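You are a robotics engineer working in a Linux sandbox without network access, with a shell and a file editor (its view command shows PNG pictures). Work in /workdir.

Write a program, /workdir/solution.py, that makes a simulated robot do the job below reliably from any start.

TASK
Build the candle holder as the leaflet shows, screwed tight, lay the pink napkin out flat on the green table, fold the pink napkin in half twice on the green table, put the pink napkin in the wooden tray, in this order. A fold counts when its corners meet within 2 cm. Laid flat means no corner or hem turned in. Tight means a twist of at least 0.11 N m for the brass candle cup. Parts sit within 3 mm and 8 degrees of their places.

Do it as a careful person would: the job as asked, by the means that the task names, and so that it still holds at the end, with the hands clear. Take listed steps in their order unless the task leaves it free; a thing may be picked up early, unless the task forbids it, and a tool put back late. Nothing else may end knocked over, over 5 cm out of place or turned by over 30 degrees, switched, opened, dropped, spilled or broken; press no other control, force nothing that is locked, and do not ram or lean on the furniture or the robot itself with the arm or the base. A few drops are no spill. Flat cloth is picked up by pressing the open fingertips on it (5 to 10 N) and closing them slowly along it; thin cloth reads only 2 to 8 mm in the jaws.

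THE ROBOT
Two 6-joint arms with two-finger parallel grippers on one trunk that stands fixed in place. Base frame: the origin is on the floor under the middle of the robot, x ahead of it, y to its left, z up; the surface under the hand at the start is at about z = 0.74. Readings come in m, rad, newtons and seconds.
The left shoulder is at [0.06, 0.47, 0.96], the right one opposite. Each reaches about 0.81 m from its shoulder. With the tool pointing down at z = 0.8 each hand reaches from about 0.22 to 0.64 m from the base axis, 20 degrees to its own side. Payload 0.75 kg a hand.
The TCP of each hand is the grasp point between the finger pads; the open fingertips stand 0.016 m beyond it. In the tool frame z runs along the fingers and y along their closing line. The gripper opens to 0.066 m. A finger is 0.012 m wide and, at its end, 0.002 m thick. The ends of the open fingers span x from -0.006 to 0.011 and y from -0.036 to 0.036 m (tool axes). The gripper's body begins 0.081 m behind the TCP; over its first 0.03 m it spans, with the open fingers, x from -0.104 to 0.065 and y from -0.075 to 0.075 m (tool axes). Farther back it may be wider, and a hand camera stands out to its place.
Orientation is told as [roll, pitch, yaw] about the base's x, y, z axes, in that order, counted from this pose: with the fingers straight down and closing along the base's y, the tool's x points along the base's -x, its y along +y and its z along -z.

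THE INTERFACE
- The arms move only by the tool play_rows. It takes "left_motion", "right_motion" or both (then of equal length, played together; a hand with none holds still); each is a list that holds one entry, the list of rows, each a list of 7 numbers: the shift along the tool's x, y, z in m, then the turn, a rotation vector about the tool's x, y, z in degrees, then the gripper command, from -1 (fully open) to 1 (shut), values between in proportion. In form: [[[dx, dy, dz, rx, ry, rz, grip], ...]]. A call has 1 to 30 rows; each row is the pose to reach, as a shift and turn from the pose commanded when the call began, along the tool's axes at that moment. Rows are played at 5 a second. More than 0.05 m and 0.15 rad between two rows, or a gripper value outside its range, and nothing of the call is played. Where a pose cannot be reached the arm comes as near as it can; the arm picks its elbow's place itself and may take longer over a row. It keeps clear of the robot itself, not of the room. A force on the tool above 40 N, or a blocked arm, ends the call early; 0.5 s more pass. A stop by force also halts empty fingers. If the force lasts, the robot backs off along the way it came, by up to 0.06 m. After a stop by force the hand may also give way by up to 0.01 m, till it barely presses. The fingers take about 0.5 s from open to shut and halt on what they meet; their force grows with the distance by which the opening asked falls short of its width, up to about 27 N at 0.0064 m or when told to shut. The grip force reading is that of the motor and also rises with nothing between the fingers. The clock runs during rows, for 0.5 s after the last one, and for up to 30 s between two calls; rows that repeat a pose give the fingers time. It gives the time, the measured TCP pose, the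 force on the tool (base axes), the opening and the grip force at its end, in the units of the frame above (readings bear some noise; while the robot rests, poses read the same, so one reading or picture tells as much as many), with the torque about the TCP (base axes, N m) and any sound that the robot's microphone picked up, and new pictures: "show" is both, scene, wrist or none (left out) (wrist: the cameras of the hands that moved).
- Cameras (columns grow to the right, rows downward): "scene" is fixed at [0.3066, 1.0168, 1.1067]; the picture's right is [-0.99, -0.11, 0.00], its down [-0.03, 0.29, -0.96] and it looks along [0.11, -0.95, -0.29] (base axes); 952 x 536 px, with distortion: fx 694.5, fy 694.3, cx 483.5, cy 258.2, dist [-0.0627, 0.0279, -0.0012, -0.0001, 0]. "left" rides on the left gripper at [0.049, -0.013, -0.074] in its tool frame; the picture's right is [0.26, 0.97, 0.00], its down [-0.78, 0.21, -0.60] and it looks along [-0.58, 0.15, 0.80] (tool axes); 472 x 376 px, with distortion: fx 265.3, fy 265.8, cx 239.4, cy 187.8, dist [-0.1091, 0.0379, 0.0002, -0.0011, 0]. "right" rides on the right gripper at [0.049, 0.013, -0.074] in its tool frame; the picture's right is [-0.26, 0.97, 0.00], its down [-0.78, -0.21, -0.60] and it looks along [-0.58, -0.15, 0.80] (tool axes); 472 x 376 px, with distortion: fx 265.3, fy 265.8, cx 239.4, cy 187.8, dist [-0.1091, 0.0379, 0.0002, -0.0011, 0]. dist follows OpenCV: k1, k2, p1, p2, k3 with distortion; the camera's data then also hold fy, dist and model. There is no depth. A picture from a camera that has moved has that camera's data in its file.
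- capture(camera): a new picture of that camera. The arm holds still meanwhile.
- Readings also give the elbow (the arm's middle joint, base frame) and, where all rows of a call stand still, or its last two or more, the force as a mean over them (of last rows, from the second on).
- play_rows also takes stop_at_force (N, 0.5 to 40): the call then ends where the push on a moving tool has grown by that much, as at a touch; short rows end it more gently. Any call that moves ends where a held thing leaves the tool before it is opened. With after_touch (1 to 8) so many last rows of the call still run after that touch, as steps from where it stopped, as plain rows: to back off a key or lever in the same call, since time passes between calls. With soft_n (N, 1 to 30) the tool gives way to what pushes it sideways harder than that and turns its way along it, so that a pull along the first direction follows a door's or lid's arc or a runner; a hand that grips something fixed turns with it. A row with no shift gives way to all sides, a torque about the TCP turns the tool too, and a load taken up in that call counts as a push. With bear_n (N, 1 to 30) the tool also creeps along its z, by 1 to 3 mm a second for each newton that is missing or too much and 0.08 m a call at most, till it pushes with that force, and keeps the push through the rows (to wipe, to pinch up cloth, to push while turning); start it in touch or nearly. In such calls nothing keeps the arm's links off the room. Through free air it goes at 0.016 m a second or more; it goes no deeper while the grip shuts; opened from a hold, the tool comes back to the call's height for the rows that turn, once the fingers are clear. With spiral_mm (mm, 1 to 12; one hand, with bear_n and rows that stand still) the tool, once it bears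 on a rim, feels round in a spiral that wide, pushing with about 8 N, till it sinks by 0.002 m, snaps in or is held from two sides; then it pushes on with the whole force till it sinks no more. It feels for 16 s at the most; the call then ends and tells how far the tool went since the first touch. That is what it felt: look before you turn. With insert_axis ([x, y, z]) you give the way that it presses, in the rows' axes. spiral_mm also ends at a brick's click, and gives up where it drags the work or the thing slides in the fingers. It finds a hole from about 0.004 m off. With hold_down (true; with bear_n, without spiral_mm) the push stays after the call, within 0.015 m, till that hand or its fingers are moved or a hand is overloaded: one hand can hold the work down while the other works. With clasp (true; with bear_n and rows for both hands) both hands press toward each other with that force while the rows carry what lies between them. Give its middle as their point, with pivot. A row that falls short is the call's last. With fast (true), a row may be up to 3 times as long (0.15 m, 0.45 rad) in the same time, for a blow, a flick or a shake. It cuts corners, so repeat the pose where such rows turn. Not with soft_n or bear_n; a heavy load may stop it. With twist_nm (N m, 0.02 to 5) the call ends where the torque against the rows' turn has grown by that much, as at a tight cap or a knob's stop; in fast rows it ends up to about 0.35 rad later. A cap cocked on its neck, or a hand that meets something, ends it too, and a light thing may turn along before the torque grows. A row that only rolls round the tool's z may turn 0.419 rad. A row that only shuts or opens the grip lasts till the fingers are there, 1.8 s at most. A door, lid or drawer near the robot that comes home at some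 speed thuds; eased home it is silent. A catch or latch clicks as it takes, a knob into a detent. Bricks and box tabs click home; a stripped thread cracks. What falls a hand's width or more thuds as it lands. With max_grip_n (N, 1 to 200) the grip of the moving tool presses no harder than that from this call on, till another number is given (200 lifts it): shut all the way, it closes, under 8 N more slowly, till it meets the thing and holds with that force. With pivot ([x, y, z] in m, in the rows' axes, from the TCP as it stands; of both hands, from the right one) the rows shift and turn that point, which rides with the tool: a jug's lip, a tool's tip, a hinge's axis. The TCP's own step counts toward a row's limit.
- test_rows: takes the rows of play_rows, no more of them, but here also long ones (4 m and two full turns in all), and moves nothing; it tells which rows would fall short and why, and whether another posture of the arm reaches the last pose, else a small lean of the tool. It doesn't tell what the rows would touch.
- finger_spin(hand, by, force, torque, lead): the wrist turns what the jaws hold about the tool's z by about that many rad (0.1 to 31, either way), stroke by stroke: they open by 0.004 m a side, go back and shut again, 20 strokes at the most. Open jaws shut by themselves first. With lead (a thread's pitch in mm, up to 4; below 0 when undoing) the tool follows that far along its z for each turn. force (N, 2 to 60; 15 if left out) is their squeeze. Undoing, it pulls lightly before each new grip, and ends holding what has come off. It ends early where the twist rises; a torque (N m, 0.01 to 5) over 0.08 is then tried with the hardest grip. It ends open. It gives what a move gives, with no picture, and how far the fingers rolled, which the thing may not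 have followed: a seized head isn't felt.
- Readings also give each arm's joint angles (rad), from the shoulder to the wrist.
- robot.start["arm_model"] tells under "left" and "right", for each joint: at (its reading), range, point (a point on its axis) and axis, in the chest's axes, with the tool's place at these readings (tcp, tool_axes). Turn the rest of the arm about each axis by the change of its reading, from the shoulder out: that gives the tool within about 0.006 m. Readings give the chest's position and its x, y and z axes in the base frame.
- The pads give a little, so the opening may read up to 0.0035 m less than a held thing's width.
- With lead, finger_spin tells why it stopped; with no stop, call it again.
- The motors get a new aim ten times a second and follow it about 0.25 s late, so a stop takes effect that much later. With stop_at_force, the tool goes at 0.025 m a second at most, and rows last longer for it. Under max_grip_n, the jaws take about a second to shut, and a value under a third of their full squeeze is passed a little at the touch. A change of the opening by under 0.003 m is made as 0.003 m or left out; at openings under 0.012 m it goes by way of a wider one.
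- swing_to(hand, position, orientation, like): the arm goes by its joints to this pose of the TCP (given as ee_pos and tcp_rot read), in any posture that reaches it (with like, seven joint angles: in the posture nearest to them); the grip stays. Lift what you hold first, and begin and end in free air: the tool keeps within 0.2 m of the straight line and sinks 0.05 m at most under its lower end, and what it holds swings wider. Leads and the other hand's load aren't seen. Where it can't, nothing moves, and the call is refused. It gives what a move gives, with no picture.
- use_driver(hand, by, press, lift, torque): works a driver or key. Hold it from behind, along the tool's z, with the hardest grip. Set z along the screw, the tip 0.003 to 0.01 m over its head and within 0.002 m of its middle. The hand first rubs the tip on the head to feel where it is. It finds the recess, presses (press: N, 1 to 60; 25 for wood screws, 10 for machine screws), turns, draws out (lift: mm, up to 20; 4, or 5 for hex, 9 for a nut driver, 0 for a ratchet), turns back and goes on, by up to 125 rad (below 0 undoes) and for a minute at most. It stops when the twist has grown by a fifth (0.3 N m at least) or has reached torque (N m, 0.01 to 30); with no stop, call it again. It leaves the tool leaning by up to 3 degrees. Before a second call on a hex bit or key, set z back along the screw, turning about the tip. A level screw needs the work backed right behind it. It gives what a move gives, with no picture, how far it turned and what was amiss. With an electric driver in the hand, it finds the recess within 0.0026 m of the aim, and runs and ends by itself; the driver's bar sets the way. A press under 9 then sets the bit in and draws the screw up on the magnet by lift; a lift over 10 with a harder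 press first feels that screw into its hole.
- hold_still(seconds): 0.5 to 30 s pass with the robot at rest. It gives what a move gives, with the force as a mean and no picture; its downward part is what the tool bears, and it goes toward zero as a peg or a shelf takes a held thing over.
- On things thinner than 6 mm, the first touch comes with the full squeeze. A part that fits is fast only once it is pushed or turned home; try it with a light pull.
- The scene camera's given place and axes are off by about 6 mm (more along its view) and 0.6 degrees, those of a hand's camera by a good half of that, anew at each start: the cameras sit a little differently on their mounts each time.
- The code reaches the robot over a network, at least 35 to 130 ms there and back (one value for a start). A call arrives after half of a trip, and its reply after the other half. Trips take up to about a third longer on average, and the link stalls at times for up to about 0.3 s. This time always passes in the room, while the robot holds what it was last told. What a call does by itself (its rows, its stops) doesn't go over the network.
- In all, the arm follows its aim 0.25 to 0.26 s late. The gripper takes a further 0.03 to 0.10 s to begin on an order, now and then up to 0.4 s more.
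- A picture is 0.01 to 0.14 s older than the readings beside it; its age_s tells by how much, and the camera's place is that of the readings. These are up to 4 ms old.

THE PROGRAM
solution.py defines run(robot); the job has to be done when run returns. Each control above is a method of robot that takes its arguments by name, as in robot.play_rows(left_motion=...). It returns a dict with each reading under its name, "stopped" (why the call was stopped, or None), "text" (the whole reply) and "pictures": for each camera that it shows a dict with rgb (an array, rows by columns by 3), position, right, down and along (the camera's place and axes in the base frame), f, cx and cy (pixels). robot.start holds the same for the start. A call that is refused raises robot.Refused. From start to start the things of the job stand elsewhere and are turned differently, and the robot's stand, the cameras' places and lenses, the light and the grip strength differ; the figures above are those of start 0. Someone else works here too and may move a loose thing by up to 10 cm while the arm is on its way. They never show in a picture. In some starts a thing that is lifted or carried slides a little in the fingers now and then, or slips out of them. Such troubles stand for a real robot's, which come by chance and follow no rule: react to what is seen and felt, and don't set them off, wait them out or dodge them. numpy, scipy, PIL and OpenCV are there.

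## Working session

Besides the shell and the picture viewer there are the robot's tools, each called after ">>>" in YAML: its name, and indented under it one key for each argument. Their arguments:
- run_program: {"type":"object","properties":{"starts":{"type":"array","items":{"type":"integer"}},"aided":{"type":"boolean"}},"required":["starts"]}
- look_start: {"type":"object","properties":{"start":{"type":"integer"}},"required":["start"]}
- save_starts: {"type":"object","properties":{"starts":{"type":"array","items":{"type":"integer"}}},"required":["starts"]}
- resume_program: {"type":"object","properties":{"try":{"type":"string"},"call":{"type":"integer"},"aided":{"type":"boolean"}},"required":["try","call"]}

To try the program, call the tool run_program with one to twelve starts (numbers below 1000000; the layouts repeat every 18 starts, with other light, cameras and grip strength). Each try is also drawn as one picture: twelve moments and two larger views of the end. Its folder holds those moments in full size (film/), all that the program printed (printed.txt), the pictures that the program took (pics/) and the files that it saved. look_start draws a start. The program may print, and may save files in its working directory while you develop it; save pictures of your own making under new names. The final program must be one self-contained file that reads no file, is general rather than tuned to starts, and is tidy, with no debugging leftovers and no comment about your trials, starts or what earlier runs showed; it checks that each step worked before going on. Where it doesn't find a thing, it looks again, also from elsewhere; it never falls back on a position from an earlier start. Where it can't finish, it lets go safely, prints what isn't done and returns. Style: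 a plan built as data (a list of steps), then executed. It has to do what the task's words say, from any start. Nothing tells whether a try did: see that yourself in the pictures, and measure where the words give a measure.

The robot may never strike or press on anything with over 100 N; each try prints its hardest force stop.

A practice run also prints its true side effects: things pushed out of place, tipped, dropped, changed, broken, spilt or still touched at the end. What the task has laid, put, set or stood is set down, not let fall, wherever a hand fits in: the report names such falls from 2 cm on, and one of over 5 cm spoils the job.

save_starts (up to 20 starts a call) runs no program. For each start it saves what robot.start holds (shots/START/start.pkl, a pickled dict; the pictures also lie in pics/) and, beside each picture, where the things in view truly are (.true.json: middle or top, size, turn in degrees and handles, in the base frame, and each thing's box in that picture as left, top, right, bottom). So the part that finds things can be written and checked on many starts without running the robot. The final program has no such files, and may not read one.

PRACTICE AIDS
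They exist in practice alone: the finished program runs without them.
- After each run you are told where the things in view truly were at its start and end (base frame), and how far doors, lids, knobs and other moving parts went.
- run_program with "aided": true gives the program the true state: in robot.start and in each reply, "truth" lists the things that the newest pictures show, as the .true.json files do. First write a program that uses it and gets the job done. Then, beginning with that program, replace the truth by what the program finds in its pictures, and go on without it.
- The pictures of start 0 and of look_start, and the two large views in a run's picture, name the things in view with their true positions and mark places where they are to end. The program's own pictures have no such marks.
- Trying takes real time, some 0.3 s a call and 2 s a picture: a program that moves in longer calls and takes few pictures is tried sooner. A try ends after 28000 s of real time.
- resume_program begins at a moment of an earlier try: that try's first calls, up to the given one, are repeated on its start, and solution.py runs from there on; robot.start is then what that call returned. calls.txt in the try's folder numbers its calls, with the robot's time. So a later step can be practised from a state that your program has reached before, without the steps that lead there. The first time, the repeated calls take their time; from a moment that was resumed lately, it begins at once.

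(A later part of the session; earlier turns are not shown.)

```bash
cd /workdir; wc -l src/*.py dev/*.py; cat src/65_napkin.py
```

```text
   149 src/10_geometry.py
   375 src/20_robot.py
    73 src/25_planning.py
   240 src/30_calibration.py
    91 src/40_seeing.py
   234 src/50_parts_seeing.py
   436 src/55_holder.py
   120 src/60_napkin_seeing.py
   369 src/65_napkin.py
    58 src/80_plan.py
    67 dev/ba.py
    57 dev/ba2.py
    45 dev/base0.py
    39 dev/c1.py
    28 dev/c2.py
    85 dev/c3.py
     8 dev/camu.py
   227 dev/cl.py
   127 dev/devtools.py
    20 dev/e1.py
    20 dev/e2.py
    58 dev/fake.py
    34 dev/fr.py
     9 dev/g1.py
    15 dev/g10.py
    13 dev/g11.py
    38 dev/g12.py
    12 dev/g13.py
    14 dev/g14.py
    15 dev/g2.py
    14 dev/g3.py
    14 dev/g4.py
    16 dev/g5.py
    11 dev/g6.py
     9 dev/g7.py
     7 dev/g8.py
    13 dev/g9.py
     6 dev/h1.py
    11 dev/h2.py
    11 dev/h3.py
     8 dev/h4.py
    12 dev/h5.py
    19 dev/h6.py
    16 dev/layouts.py
     5 dev/lib.py
    16 dev/mont.py
    13 dev/pics.py
    16 dev/show.py
    17 dev/t1.py
    13 dev/t10.py
    16 dev/t11.py
     6 dev/t12.py
    23 dev/t13.py
     6 dev/t14.py
    20 dev/t15.py
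    13 dev/t16.py
    17 dev/t2.py
     8 dev/t3.py
    23 dev/t4.py
    44 dev/t5.py
    47 dev/t6.py
    48 dev/t7.py
    12 dev/t8.py
    21 dev/t9.py
    24 dev/x1.py
    18 dev/x10.py
    13 dev/x11.py
    17 dev/x2.py
    23 dev/x3.py
    29 dev/x4.py
    43 dev/x5.py
    36 dev/x6.py
    25 dev/x7.py
     5 dev/x8.py
     9 dev/x9.py
     6 dev/y1.py
     5 dev/y2.py
    20 dev/z0.py
    10 dev/z1.py
  3910 total
# --------------------------------------------------------------------------------------------
# Laying out, folding and putting away the napkin
# --------------------------------------------------------------------------------------------

NEAR, FAR = -1, 1       # the hem by which the napkin is swept out
HEM_GAP = 0.035         # of the fingers as they pinch a hem
HEM_SPAN = 0.23         # of the hands as they hold a hem taut
HEM_DROP = 0.28         # how far the napkin then hangs down, about
FOLD_DROP = 0.142       # and how far it hangs from a crease
EMPTY = 0.0008          # shut fingers read less than this if they hold no cloth


def drawn_back(arm, pose, height, way):
    """A pose raised, and moved toward the arm's shoulder."""
    return pose[0] + np.r_[-way * toward(arm.bearing(pose[0])), height], pose[1]


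def square(centre, angle):
    """The corners of the napkin lying flat, in the order of Napkin.quad."""
    return centre + SIDE / 2 * np.array([(-1, 1), (-1, -1), (1, -1), (1, 1)]) @ turn(UP * angle)[:2, :2].T


class Folder:
    """Both hands' work on the napkin."""

    def __init__(self, body, room, views):
        self.body, self.room = body, room
        self.napkin = Napkin(views, room.map.outline(grown(room.map.anywhere(is_pink) & ~room.map.anywhere(is_table), 2)).mean(0), 0.18)
        self.hem = NEAR         # by which it is swept out next
        self.site = None        # the centre and heading of the square where it is laid out

    # Seeing

    def look(self):
        """See the napkin anew from both sides, and from other places if it does not show whole."""
        body, centre = self.body, self.napkin.centre
        for fallback in ((0.42, 0.0), (0.5, -0.12), (0.5, 0.15), None):
            x, y = np.clip(centre, (0.38, -0.18), (0.52, 0.18))
            body.travel({arm: (at((x - 0.16, y + 0.24 * arm.side), 0.28), attitude(-1.2 * arm.side, -0.15))
                         for arm in body.arms}, grip=-1)
            try:
                self.napkin = Napkin([body.view(arm) for arm in body.arms], (x, y))
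            except Again:
                centre = fallback
                continue
            dev_look(self)
            if self.napkin.whole or norm(self.napkin.centre - centre) < 0.03:
                return self.napkin
            centre = self.napkin.centre
        raise Failed("the napkin is not to be seen")

    def look_at_tray(self):
        """Views of the tray from two sides."""
        arm, centre, views = self.body.right, self.room.tray[0] if self.room.tray else np.array([0.48, -0.33]), []
        for yaw in (0.9, -0.6):
            self.body.travel({arm: arm.reaching(at(centre - 0.08 * toward(yaw), 0.26), attitude(yaw, -0.2))}, grip=-1)
            views.append(self.body.view(arm))
        return views, centre

    def find_tray(self):
        self.room.tray = find_tray(*self.look_at_tray())
        say("W tray", self.room.tray)
        if not self.room.tray:
            raise Again("the tray is not to be seen")

    # Planning

    def plan(self, stations):
        """The cost and the poses for these stations, clear of all that stands on the table."""
        boxes = [Box(box.middle, box.axes, box.half + 0.008) for box in self.room.boxes()]
        return plan_hands(stations, [TABLE] + boxes)

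    def sites(self, half, run_up, easiest, work):
        """Centres and headings where a rectangle has room and the hands can do their work, the best first.

        The run-up lies beyond its side along the heading. The search starts from the sites that suit the
        arms best, each as x, y and heading. For a site, work gives the lists of stations that must be in reach.
        """
        ranked = []
        for (x, y, angle), dx, dy, swing in itertools.product(easiest, range(-2, 8), range(-5, 9), range(-2, 3)):
            site = np.array([x + 0.0125 * dx, y + 0.016 * dy]), angle + 0.1 * swing
            room, edge = self.room.clearance(*site, half)
            if room > 0.004 and edge > 0.015:
                beyond = self.room.clearance(site[0] + toward(site[1]) * half[0], site[1], (run_up, half[1] - 0.02))[0]
                tight = max(0.035 - room, 0) + max(0.03 - edge, 0) + 0.3 * max(0.01 - beyond, 0)
                ranked.append((tight + 0.007 * norm([dx, dy, swing]), site))
        for _, site in sorted(ranked, key=lambda entry: entry[0])[:250]:
            if all(self.plan(job[::-1])[1] for job in work(site)):
                yield site

    def hem_stations(self, site, hem, span):
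        """For the hands that hold a hem: to let the napkin hang, trail it over the site and spread the hem."""
        centre, angle = site
        steps = [(-0.21, HEM_DROP + 0.04, 0, 0.6), (-0.21, HEM_DROP + 0.02, 0, 0.6), (-0.14, HEM_DROP, 0, 0.6),
                 (-0.06, HEM_DROP - 0.025, 0, 0.6), (0.03, 0.13, 0, 0.3), (0.12, 0.02, 0, 0),
                 (0.123, 0.001, -0.026, 0), (0.157, 0.001, HEM_GAP + 0.03, 0)]
        return [in_line(self.body.arms, centre + toward(angle) * hem * way, across(toward(angle)), span + wider, height,
                        angle + math.pi / 2, 0, slack) for way, height, wider, slack in steps]

    def corner_stations(self, corners, diagonal):
        """For shut fingers just inside the ends of one diagonal, of corners in the order of Napkin.quad."""
        left, right = corners[[0, 2] if diagonal else [3, 1]]
        return in_line(self.body.arms, (left + right) / 2, unit(left - right), norm(left - right) - 0.03, 0.001, math.pi / 2, 0, 0.6)

    def crease_stations(self, site, span, steps):
        """For the hands that hold a crease across a site's heading. A span below zero swaps the hands."""
        centre, angle = site
        return [in_line(self.body.arms, centre + toward(angle) * way, across(toward(angle)), span, height, angle, tilt, slack)
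                for way, height, tilt, slack in steps]

    def lifting(self, site, span):
        return self.crease_stations(site, span, [(0, 0.001, 0, 0), (0, FOLD_DROP + 0.03, 0, 0.9)])

    def laying(self, site, span, slack):
        """Stations to trail the hanging halves over a site and lay their crease along its side."""
        return self.crease_stations(site, span, [(0.15, FOLD_DROP + 0.028, 0, 0.9), (0.14, FOLD_DROP + 0.01, 0, 0.9),
                                                 (0.04, FOLD_DROP - 0.035, 0.25, 0.9), (-0.055, 0.013, 0.5, slack)])

    # Moving

    def come_down(self, poses, gap, press):
        """Bring the fingertips down on the cloth from above and press; an idle hand is parked."""
        body = self.body
        body.travel({arm: drawn_back(arm, poses[arm], 0.16, 0.07) if arm in poses else park_pose(arm) for arm in body.arms})
        body.move({arm: [drawn_back(arm, pose, 0.14, 0.02), raised(pose, 0.025)] for arm, pose in poses.items()}, grip=grip_for(gap))
        body.move({arm: [raised(pose, 0.007)] for arm, pose in poses.items()}, speed=0.05)
        body.follow({arm: [raised(pose, 0.003), pose, pose, pose] for arm, pose in poses.items()}, press=[0, 0, press / 2, press])

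    def rise(self, arms, shift=(0, 0)):
        """Lift the hands off the cloth and apart."""
        self.body.move({arm: [(arm.pos + np.r_[shift, 0.05], arm.rot)] for arm in arms}, speed=0.1)
        self.body.move({arm: [drawn_back(arm, arm.pose, 0.09, 0.02), drawn_back(arm, arm.pose, 0.11, 0.07)] for arm in arms})

    def pinch(self, poses, gap, press):
        """Pinch up the cloth under the fingertips, and make sure that each hand has it."""
        body = self.body
        self.come_down(poses, gap, press)
        f = [round(arm.force[2]) for arm in poses]
        body.still(poses, [grip_for(width) for width in np.r_[np.arange(gap - 0.005, 0.012, -0.005), 0, 0]])
        w = [arm.width for arm in poses]
        body.follow({arm: [pose, pose, raised(pose, 0.002)] for arm, pose in poses.items()}, grip=1, press=[press / 2, press / 4, 0])
        body.move({arm: [raised(pose, 0.025)] for arm, pose in poses.items()}, speed=0.08)
        say("W pinch", f, w, [arm.width for arm in poses])
        if min(arm.width for arm in poses) < EMPTY:
            body.move({arm: [raised(pose, 0.008)] for arm, pose in poses.items()}, speed=0.08)
            self.release(poses)
            raise Again("the fingers have not got the napkin")

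    def carry(self, path, speed, rest=0):
        """Carry the cloth through a list of {arm: pose}. Tells whether each hand still has it."""
        if self.body.move(legs(path), speed=speed, rest=rest):
            self.body.move(legs(path[-1:]), speed=speed)
        say("W carried", [arm.width for arm in path[0]], dev_corners(self.body))
        return min(arm.width for arm in path[0]) > EMPTY

    def release(self, arms, shift=(0, 0)):
        self.body.still(arms, [grip_for(0.02), grip_for(0.033)])
        self.rise(arms, shift)

    def drag(self, start, end):
        """Press shut fingers on the cloth and slide it over the table."""
        self.come_down(start, 0, 2.5)
        for _ in range(3):
            self.body.move(legs([end]), speed=0.06, press=2.5)
            if max(norm((pose[0] - arm.pos)[:2]) for arm, pose in end.items()) < 0.004:
                break
        self.rise(end)

    def tug(self, places, shift):
        """Slide the napkin with one hand, by the first of these places where a hand can do that."""
        for xy in places:
            poses = min((self.plan([{arm: Station(at(xy + share * shift, 0.001), math.pi / 2, 0, 0.6)} for share in (0, 1)])
                         for arm in self.body.arms), key=lambda plan: plan[0])[1]
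            if poses:
                say("W tug", xy, shift)
                return self.drag(*poses)
        raise Failed("the napkin is out of reach")

    # Steps

    def uncover(self):
        """Pull the napkin off any part that lies under it."""
        for part in PARTS:
            xy = self.room.places[part]
            for _ in range(3):
                cloth = self.napkin.map.xy[self.napkin.map.anywhere(is_pink) & grown(self.napkin.mask, -5)]
                far = np.linalg.norm(cloth - xy, axis=1)
                if far.min() > part.radius + 0.003:
                    break
                way = unit(self.napkin.centre - xy)
                order = np.argsort(np.linalg.norm(cloth - xy - way * (part.radius + 0.03), axis=1))
                self.tug(cloth[order[:3000:300]], 0.06 * way)
                self.look()
        self.body.travel({arm: park_pose(arm) for arm in self.body.arms})

    def choose_site(self):
        """Find the square where the napkin is to be laid out."""
        def work(site):
            return ([self.hem_stations(site, hem, HEM_SPAN) for hem in (NEAR, FAR)]
                    + [[self.corner_stations(square(*site), diagonal)] for diagonal in (0, 1)])

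        self.site = next(self.sites((SIDE / 2, SIDE / 2), 0.05, [(0.412, 0, 0)], work), None)
        say("W site", self.site)
        if not self.site:
            raise Failed("there is no room to lay out the napkin")

    def plan_sweep(self, hem):
        """Poses to take the napkin by the likeliest ends of a hem that the hands can reach, and sweep it out; or None."""
        napkin, (centre, angle) = self.napkin, self.site
        for first, last in napkin.hems(hem * toward(angle))[:40]:
            spots = [napkin.spot(first + 26), napkin.spot(last - 26)][::-hem]
            pinch = {arm: Station(at(xy, 0.001), heading(hem * line)) for arm, (xy, line) in zip(self.body.arms, spots)}
            if not self.plan([pinch])[1]:
                continue
            span = np.clip((last - first) * napkin.map.step - 0.07, 0.17, HEM_SPAN)
            middle, chord = (spots[0][0] + spots[1][0]) / 2, spots[0][0] - spots[1][0]
            stations = self.hem_stations(self.site, hem, span)
            start = centre - 0.21 * hem * toward(angle)
            lift = [in_line(self.body.arms, middle - 0.015 * hem * toward(angle), unit(chord), min(span, norm(chord) + 0.02), 0.07, heading(chord), 0, 0.45),
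                    in_line(self.body.arms, (middle + start) / 2, across(toward(angle)), span, 0.27, angle + math.pi / 2, 0, 0.6)]
            poses = self.plan([pinch] + lift + stations)[1]
            if poses:
                say("W sweep", hem, last - first, spots[0][0], spots[1][0])
                for arm in self.body.arms:      # a leaning hand holds the pinched ridge up or down
                    ridge = poses[0][arm][1].T @ np.r_[across(hem * toward(pinch[arm].closing)), 0]
                    for own in poses[4:7]:
                        own[arm] = raised(own[arm], -0.032 * (own[arm][1] @ ridge)[2])
                return poses
        return None

    def sweep(self, poses):
        """Lift the napkin by a hem, trail it over the table, and spread that hem as the fingers open."""
        body = self.body
        self.pinch(poses[0], HEM_GAP, 7)
        self.carry(poses[1:5], 0.15, rest=3)
        self.carry(poses[5:9], 0.14)
        self.carry(poses[9:10], 0.05)
        body.follow({arm: [pose] * 2 for arm, pose in poses[9].items()}, press=[1, 2])
        body.follow({arm: [between(poses[9][arm], poses[10][arm], k / 8) for k in range(1, 9)] for arm in body.arms},
                    grip=[grip_for(width) for width in np.minimum(0.014 + 0.0072 * np.arange(8), 0.05)], press=2)
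        self.rise(body.arms)

    def square_up(self):
        """Draw the ends of the slacker diagonal out to where they belong."""
        quad, (centre, angle) = self.napkin.quad, self.site
        spokes = quad - quad.mean(0)
        own = heading([dot(spokes, square(0, 0)).sum(), dot(spokes, square(0, math.pi / 2)).sum()])
        diagonal = int(self.napkin.diagonals.argmin() == 0)
        for share in (0.2, 0.6, 1.0):
            site = quad.mean(0) + share * (centre - quad.mean(0)), own + share * (angle - own)
            poses = self.plan([self.corner_stations(corners, diagonal) for corners in (quad, square(*site))])[1]
            if poses and (min(self.room.clearance(*site, (SIDE / 2, SIDE / 2))) > 0.008 or share == 1):
                say("W square", diagonal, share, site)
                return self.drag(*poses)

    def lay_flat(self):
        """Sweep the napkin out by its near and far hems in turn, and draw it square, until it lies flat.

        A hem that was pinched stays a little short. The near one comes last, as it ends inside the folds.
        """
        napkin = self.look()
        for _ in range(12):
            hem = self.hem
            poses = self.plan_sweep(hem) or self.plan_sweep(hem := -hem)
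            if not poses:
                inner = napkin.rim[::40] + 0.02 * unit(napkin.centre - napkin.rim[::40])
                way = unit(self.site[0] - napkin.centre)
                self.tug(inner[np.argsort(-inner @ way)], 0.1 * way)
                napkin = self.look()
                continue
            self.sweep(poses)
            self.hem, napkin = -hem, self.look()
            for least in (0.75, 0.82, 0.9, 0.93):
                if hem == FAR or napkin.is_flat() or napkin.area < least * SIDE ** 2:
                    break
                self.square_up()
                napkin = self.look()
            if hem == NEAR and napkin.is_flat():
                return
        raise Failed("the napkin does not come to lie flat")

    def fold(self, poses, angle, gap, press):
        """Pinch a crease, lift it so that the halves hang together, and lay them down."""
        self.pinch(poses[0], gap, press)
        self.carry(poses[1:-2], 0.12, rest=3)
        self.carry(poses[-2:], 0.12)
        self.release(self.body.arms, -0.015 * toward(angle))

    def plan_fold(self, start, span, sites, slack):
        """Poses to fold across the heading of start, onto the first site that the hands can go on to; and its heading."""
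        for site in itertools.islice(sites, 20):
            midway = (start[0] + site[0] + 0.15 * toward(site[1])) / 2, (start[1] + site[1]) / 2
            poses = self.plan(self.lifting(start, span) + self.lifting(midway, span)[1:] + self.laying(site, span, slack))[1]
            if poses:
                say("W fold", start, site, span)
                return poses, site[1]
        raise Undone("the napkin lies out of reach for folding")

    def fold_once(self):
        """Fold the far half onto the near one, and lay them aslant, so that both hands reach the next crease."""
        def work(site):
            second = self.lifting((site[0] + [0.008, 0], site[1] + math.pi / 2), math.copysign(SIDE / 2 - 0.032, -site[1]))
            return [second, self.laying(site, SIDE - 0.032, 0)]

        if not self.napkin.is_flat():
            raise Undone("the napkin does not lie flat")
        near_left, near_right, far_right, far_left = quad = self.napkin.quad
        line = (near_left + far_left - near_right - far_right) / 2
        sites = self.sites((SIDE / 4, SIDE / 2), 0.06, [(0.425, -0.065, -0.3), (0.425, 0.08, 0.3)], work)
        self.fold(*self.plan_fold((quad.mean(0), heading(line) - math.pi / 2), norm(line) - 0.032, sites, 0), 0.045, 7)
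        if not self.look().is_folded(SIDE / 2, SIDE):
            raise Undone("the halves of the napkin do not meet")

    def fold_again(self):
        """Fold both layers in half, with the new crease toward the tray."""
        napkin = self.napkin
        if not napkin.is_folded(SIDE / 2, SIDE) or napkin.sizes[0] > napkin.sizes[1]:
            raise Undone("the napkin does not lie folded in half")
        angle = napkin.angle + math.pi / 2
        start = napkin.middle + 0.003 * toward(angle), angle
        span = min((napkin.sizes[0] - 0.032) * np.array([1, -1]), key=lambda span: self.plan(self.lifting(start, span))[0])
        easiest = (0.385, -0.07, math.pi / 2 - 0.35) if span > 0 else (0.385, 0.1, math.pi / 2 + 0.5)
        sites = self.sites((SIDE / 4, SIDE / 4), 0.07, [easiest], lambda site: [self.laying(site, span, 0.45), self.tray_pinch(site)])
        self.fold(*self.plan_fold(start, span, sites, 0.45), OPENING, 10)
        if not self.look().is_folded(SIDE / 2, SIDE / 2):
            raise Undone("the quarters of the napkin do not meet")

    def tray_pinch(self, site):
        centre, angle = site
        return [{self.body.right: Station(at(centre - 0.065 * toward(angle), 0.001), angle + math.pi / 2)}]

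    def put_in_tray(self):
        arm, napkin = self.body.right, self.napkin
        if not napkin.is_folded(SIDE / 2, SIDE / 2):
            raise Undone("the napkin does not lie folded twice")
        kind = dev_variant(self.body)
        centre, angle = self.room.tray
        lead, way = toward(napkin.angle - math.pi / 2), toward(angle - math.pi / 2)
        edge = napkin.middle + lead * napkin.sizes[1] / 2
        gap, press, drop, back, front, tilt = 0.045, 9, 0.15, 0.085, 0.078, 0
        if kind in (0, 1):
            xy, closing, last = edge - 0.013 * lead, napkin.angle, angle
        elif kind in (2, 3):
            xy, closing, last, gap, drop, front, tilt = edge - 0.02 * lead, napkin.angle + math.pi / 2, angle + math.pi / 2, 0.05, 0.135, 0.07, 0.3
        else:
            corner = edge - toward(napkin.angle) * napkin.sizes[0] / 2
            lead, way = toward(napkin.angle - 0.75 * math.pi), toward(angle - 0.75 * math.pi)
            xy, closing, last, gap, drop, back, front = corner - 0.026 * lead, heading(lead) + math.pi / 2, heading(way) + math.pi / 2, 0.045, 0.2, 0.12, 0.1
        S = lambda p, h, c, t=0, s=0.45: {arm: Station(at(p, h), c, t, s)}
        if kind in (0, 2, 4):
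            stations = [S(xy, 0.001, closing, 0, 0), S(xy - 0.03 * lead, drop * 0.65, closing), S(xy - 0.05 * lead, drop + 0.05, closing), S(centre - back * way, drop + 0.05, last),
                        S(centre - (back - 0.005) * way, drop + 0.015, last), S(centre - (back - 0.06) * way, drop - 0.015, last, tilt / 2), S(centre + front * way, 0.018, last, tilt, 0.3)]
        else:
            stations = [S(xy, 0.001, closing, 0, 0), S(xy - 0.02 * lead, 0.06, closing), S(xy - 0.02 * lead, 0.09, closing), S(centre - 0.14 * way, 0.09, last),
                        S(centre - 0.05 * way, 0.085, last), S(centre + 0.03 * way, 0.06, last, tilt / 2), S(centre + front * way, 0.018, last, tilt, 0.3)]
        poses = self.plan(stations)[1]
        say("W carry kind", kind, bool(poses))
        if not poses:
            raise Failed("the folded napkin is out of reach")
        self.pinch(poses[0], gap, press)
        self.carry(poses[1:3], 0.1)
        self.carry(poses[3:5], 0.1, rest=2)
        self.carry(poses[5:], 0.1)
        self.release([arm])
        views, centre = self.look_at_tray()
        self.napkin = Napkin(views, centre)
        dev_look(self)
```

```bash
cd /workdir; cat src/10_geometry.py src/25_planning.py
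```

```text
import dataclasses
import functools
import itertools
import math

import cv2
import numpy as np

TABLE_Z = 0.74          # height of the table top
TIP = 0.016             # the fingertips stand this far beyond the TCP
OPENING = 0.066         # widest gap of the fingers
DOWN = np.diag([-1.0, 1.0, -1.0])
UP = np.array([0.0, 0.0, 1.0])


class Failed(Exception):
    """A step could not be done."""


class Again(Failed):
    """A step went wrong in a way that another try may mend."""


class Undone(Again):
    """What an earlier step did no longer holds."""


# --------------------------------------------------------------------------------------------
# Geometry
# --------------------------------------------------------------------------------------------

def norm(v):
    return float(np.linalg.norm(v))


def unit(v):
    return np.asarray(v, float) / np.maximum(np.linalg.norm(v, axis=-1, keepdims=True), 1e-12)


def dot(a, b):
    return (a * b).sum(-1)


def turn(vector):
    """Rotation matrix of a rotation vector."""
    return cv2.Rodrigues(np.array(vector, float))[0]


def turn_of(matrix):
    """Rotation vector of a rotation matrix."""
    skew = np.array([matrix[2, 1] - matrix[1, 2], matrix[0, 2] - matrix[2, 0], matrix[1, 0] - matrix[0, 1]]) / 2
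    cosine = (np.trace(matrix) - 1) / 2
    if cosine < -0.99:
        return cv2.Rodrigues(np.array(matrix))[0].ravel()
    return unit(skew) * math.atan2(norm(skew), cosine)


def wrap(angle):
    return (angle + math.pi) % (2 * math.pi) - math.pi


def heading(v):
    return math.atan2(v[1], v[0])


def toward(angle):
    return np.array([math.cos(angle), math.sin(angle)])


def across(v):
    """The plane vector turned a quarter turn to the left."""
    return np.array([-v[1], v[0]])


def at(xy, height=0.0):
    """The point at this height over the table."""
    return np.array([xy[0], xy[1], TABLE_Z + height])


def attitude(yaw, lean=0.0):
    """Tool orientation: fingers down, closing across the heading yaw, their tips leaning out along it."""
    return turn(UP * yaw) @ turn([0, -lean, 0]) @ DOWN


def yaw_of(rot):
    return heading(rot[:2, 1]) - math.pi / 2


def between(a, b, share):
    """The pose a share of the way from pose a to pose b."""
    return a[0] + share * (b[0] - a[0]), turn(share * turn_of(b[1] @ a[1].T)) @ a[1]


def fit_rectangle(points):
    """The smallest rectangle round plane points: its centre, the heading nearest to x of a side, and its sizes."""
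    centre, sizes, degrees = cv2.minAreaRect((1000 * points).astype(np.float32))
    quarters = round(degrees / 90)
    return np.array(centre) / 1000, math.radians(degrees - 90 * quarters), np.roll(sizes, quarters) / 1000


class Box:
    """A box, or an array of like boxes: the middle, the axes as columns, and the half sizes along them."""

    def __init__(self, middle, axes, half):
        self.middle, self.axes, self.half = np.array(middle, float), np.array(axes, float), np.array(half, float)

    def gap(self, other):
        """The widest slab that fits between the two boxes; below zero where they overlap."""
        own, others = np.broadcast_arrays(self.axes, other.axes)
        a, b = np.swapaxes(own, -1, -2), np.swapaxes(others, -1, -2)
        mixed = np.cross(a[..., None, :], b[..., None, :, :]).reshape(*a.shape[:-2], 9, 3)
        normals = np.concatenate([a, b, mixed], -2)
        lengths = np.linalg.norm(normals, axis=-1)
        gaps = (np.abs(normals @ (other.middle - self.middle)[..., None])[..., 0]
                - np.abs(normals @ own) @ self.half - np.abs(normals @ others) @ other.half)
        return np.where(lengths > 1e-3, gaps / np.maximum(lengths, 1e-3), -1).max(-1)


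def slab(centre, angle, half, height):
    """A box that stands on the table, with these half sizes along and across a heading."""
    return Box(at(centre, height / 2), turn(UP * angle), (*half, height / 2))


def hand_box(pose):
    """The gripper's body and wrist, with the TCP at this pose or these poses."""
    return Box(pose[0] + pose[1] @ [-0.0195, 0, -0.135], pose[1], [0.0845, 0.075, 0.06])


STAND = Box((-0.1, 0, 0.81), np.eye(3), (0.28, 0.7, 0.03))     # the slab that carries the arms
TABLE = Box((0.6, 0, TABLE_Z - 0.1), np.eye(3), (1.0, 1.0, 0.1))


def raised(pose, height):
    return pose[0] + UP * height, pose[1]


def tipped(tip, rot):
    """The pose that has the fingertips over tip, with their lower edge at its height."""
    return tip - rot @ [0.003, 0, TIP] + 0.005 * np.abs(rot[..., 2, :1]) * UP, rot


def cheapest(cost, pos, rot, complaint):
    """The pose of least cost."""
    best = np.argmin(cost)
    if not np.isfinite(cost[best]):
        raise Failed(complaint)
    return pos[best], rot[best]


# --------------------------------------------------------------------------------------------
# Planning how the hands hold cloth
# --------------------------------------------------------------------------------------------

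LEANS = np.arange(-1.2, 1.21, 0.1)
LEANED = np.array([attitude(0, lean) for lean in LEANS])


class Station:
    """A place for the fingertips, with their closing line level along a heading or tilted toward it.

    The hand is free to lean about that line, and to tilt by up to slack more or less.
    """

    def __init__(self, tip, closing, tilt=0.0, slack=0.0):
        self.tip, self.closing, self.tilt, self.slack = np.array(tip, float), closing, tilt, slack

    def choices(self, arm, flip, obstacles):
        """Costs, positions and orientations of the poses open to an arm, with its hand either way round."""
        tilts = np.arange(-self.slack, self.slack + 0.01, 0.15)
        tilts -= tilts[np.abs(tilts).argmin()]
        hinge = np.r_[-across(toward(self.closing)), 0]
        leaned = turn(UP * (self.closing + flip * math.pi / 2)) @ LEANED
        rot = (np.array([turn(hinge * (self.tilt + tilt)) for tilt in tilts])[:, None] @ leaned).reshape(-1, 3, 3)
        pos = tipped(self.tip, rot)[0]
        cost = np.add.outer(1.5 * tilts ** 2, LEANS ** 2).ravel() + 0.03 * arm.wrist(pos, rot)[:, 5] ** 2
        good = np.flatnonzero(arm.reaches(pos, rot))
        for box in obstacles:
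            good = good[hand_box((pos[good], rot[good])).gap(box) > 0.005]
        return cost[good], pos[good], rot[good]


def cheapest_apart(choices):
    """The cost and the poses of the cheapest pick, one for each arm, that keeps the hands apart; or None."""
    if min(len(own[0]) for own in choices) == 0:
        return None
    costs = choices[0][0] if len(choices) == 1 else np.add.outer(choices[0][0], choices[1][0])
    order = np.argsort(costs, None)
    for first in range(0, len(order), 300):
        picks = np.unravel_index(order[first:first + 300], costs.shape)
        poses = [(own[1][pick], own[2][pick]) for own, pick in zip(choices, picks)]
        apart = np.flatnonzero(hand_box(poses[0]).gap(hand_box(poses[1])) > 0.02) if len(poses) == 2 else [0]
        if len(apart):
            return costs.flat[order[first + apart[0]]], [(pos[apart[0]], rot[apart[0]]) for pos, rot in poses]
    return None


def plan_hands(stations, obstacles):
    """Poses for a list of {arm: Station}: their cost and a list of {arm: pose}, or infinity and None."""
    arms, best = list(stations[0]), (math.inf, None)
    choices = functools.cache(lambda k, arm, flip: stations[k][arm].choices(arm, flip, obstacles))
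    for flips in itertools.product((1, -1), repeat=len(arms)):
        options = ([choices(k, *key) for key in zip(arms, flips)] for k in range(len(stations)))
        picks = list(itertools.takewhile(bool, map(cheapest_apart, options)))
        if len(picks) < len(stations):
            continue
        rolls = [[arm.wrist(*pose)[5] for arm, pose in zip(arms, poses)] for _, poses in picks]
        cost = np.mean([cost for cost, _ in picks])
        if np.abs(np.diff(rolls, axis=0)).max(initial=0) < 2 and cost < best[0]:
            best = cost, [dict(zip(arms, poses)) for _, poses in picks]
    return best


def in_line(arms, middle, line, span, height, closing, tilt=0.0, slack=0.0):
    """Stations for both hands, a span apart on a line that runs from the right hand to the left."""
    return {arm: Station(at(middle + line * arm.side * span / 2, height), closing, tilt, slack) for arm in arms}


def legs(poses):
    """A list of {arm: pose} as {arm: list of poses}."""
    return {arm: [own[arm] for own in poses] for arm in poses[0]}
```

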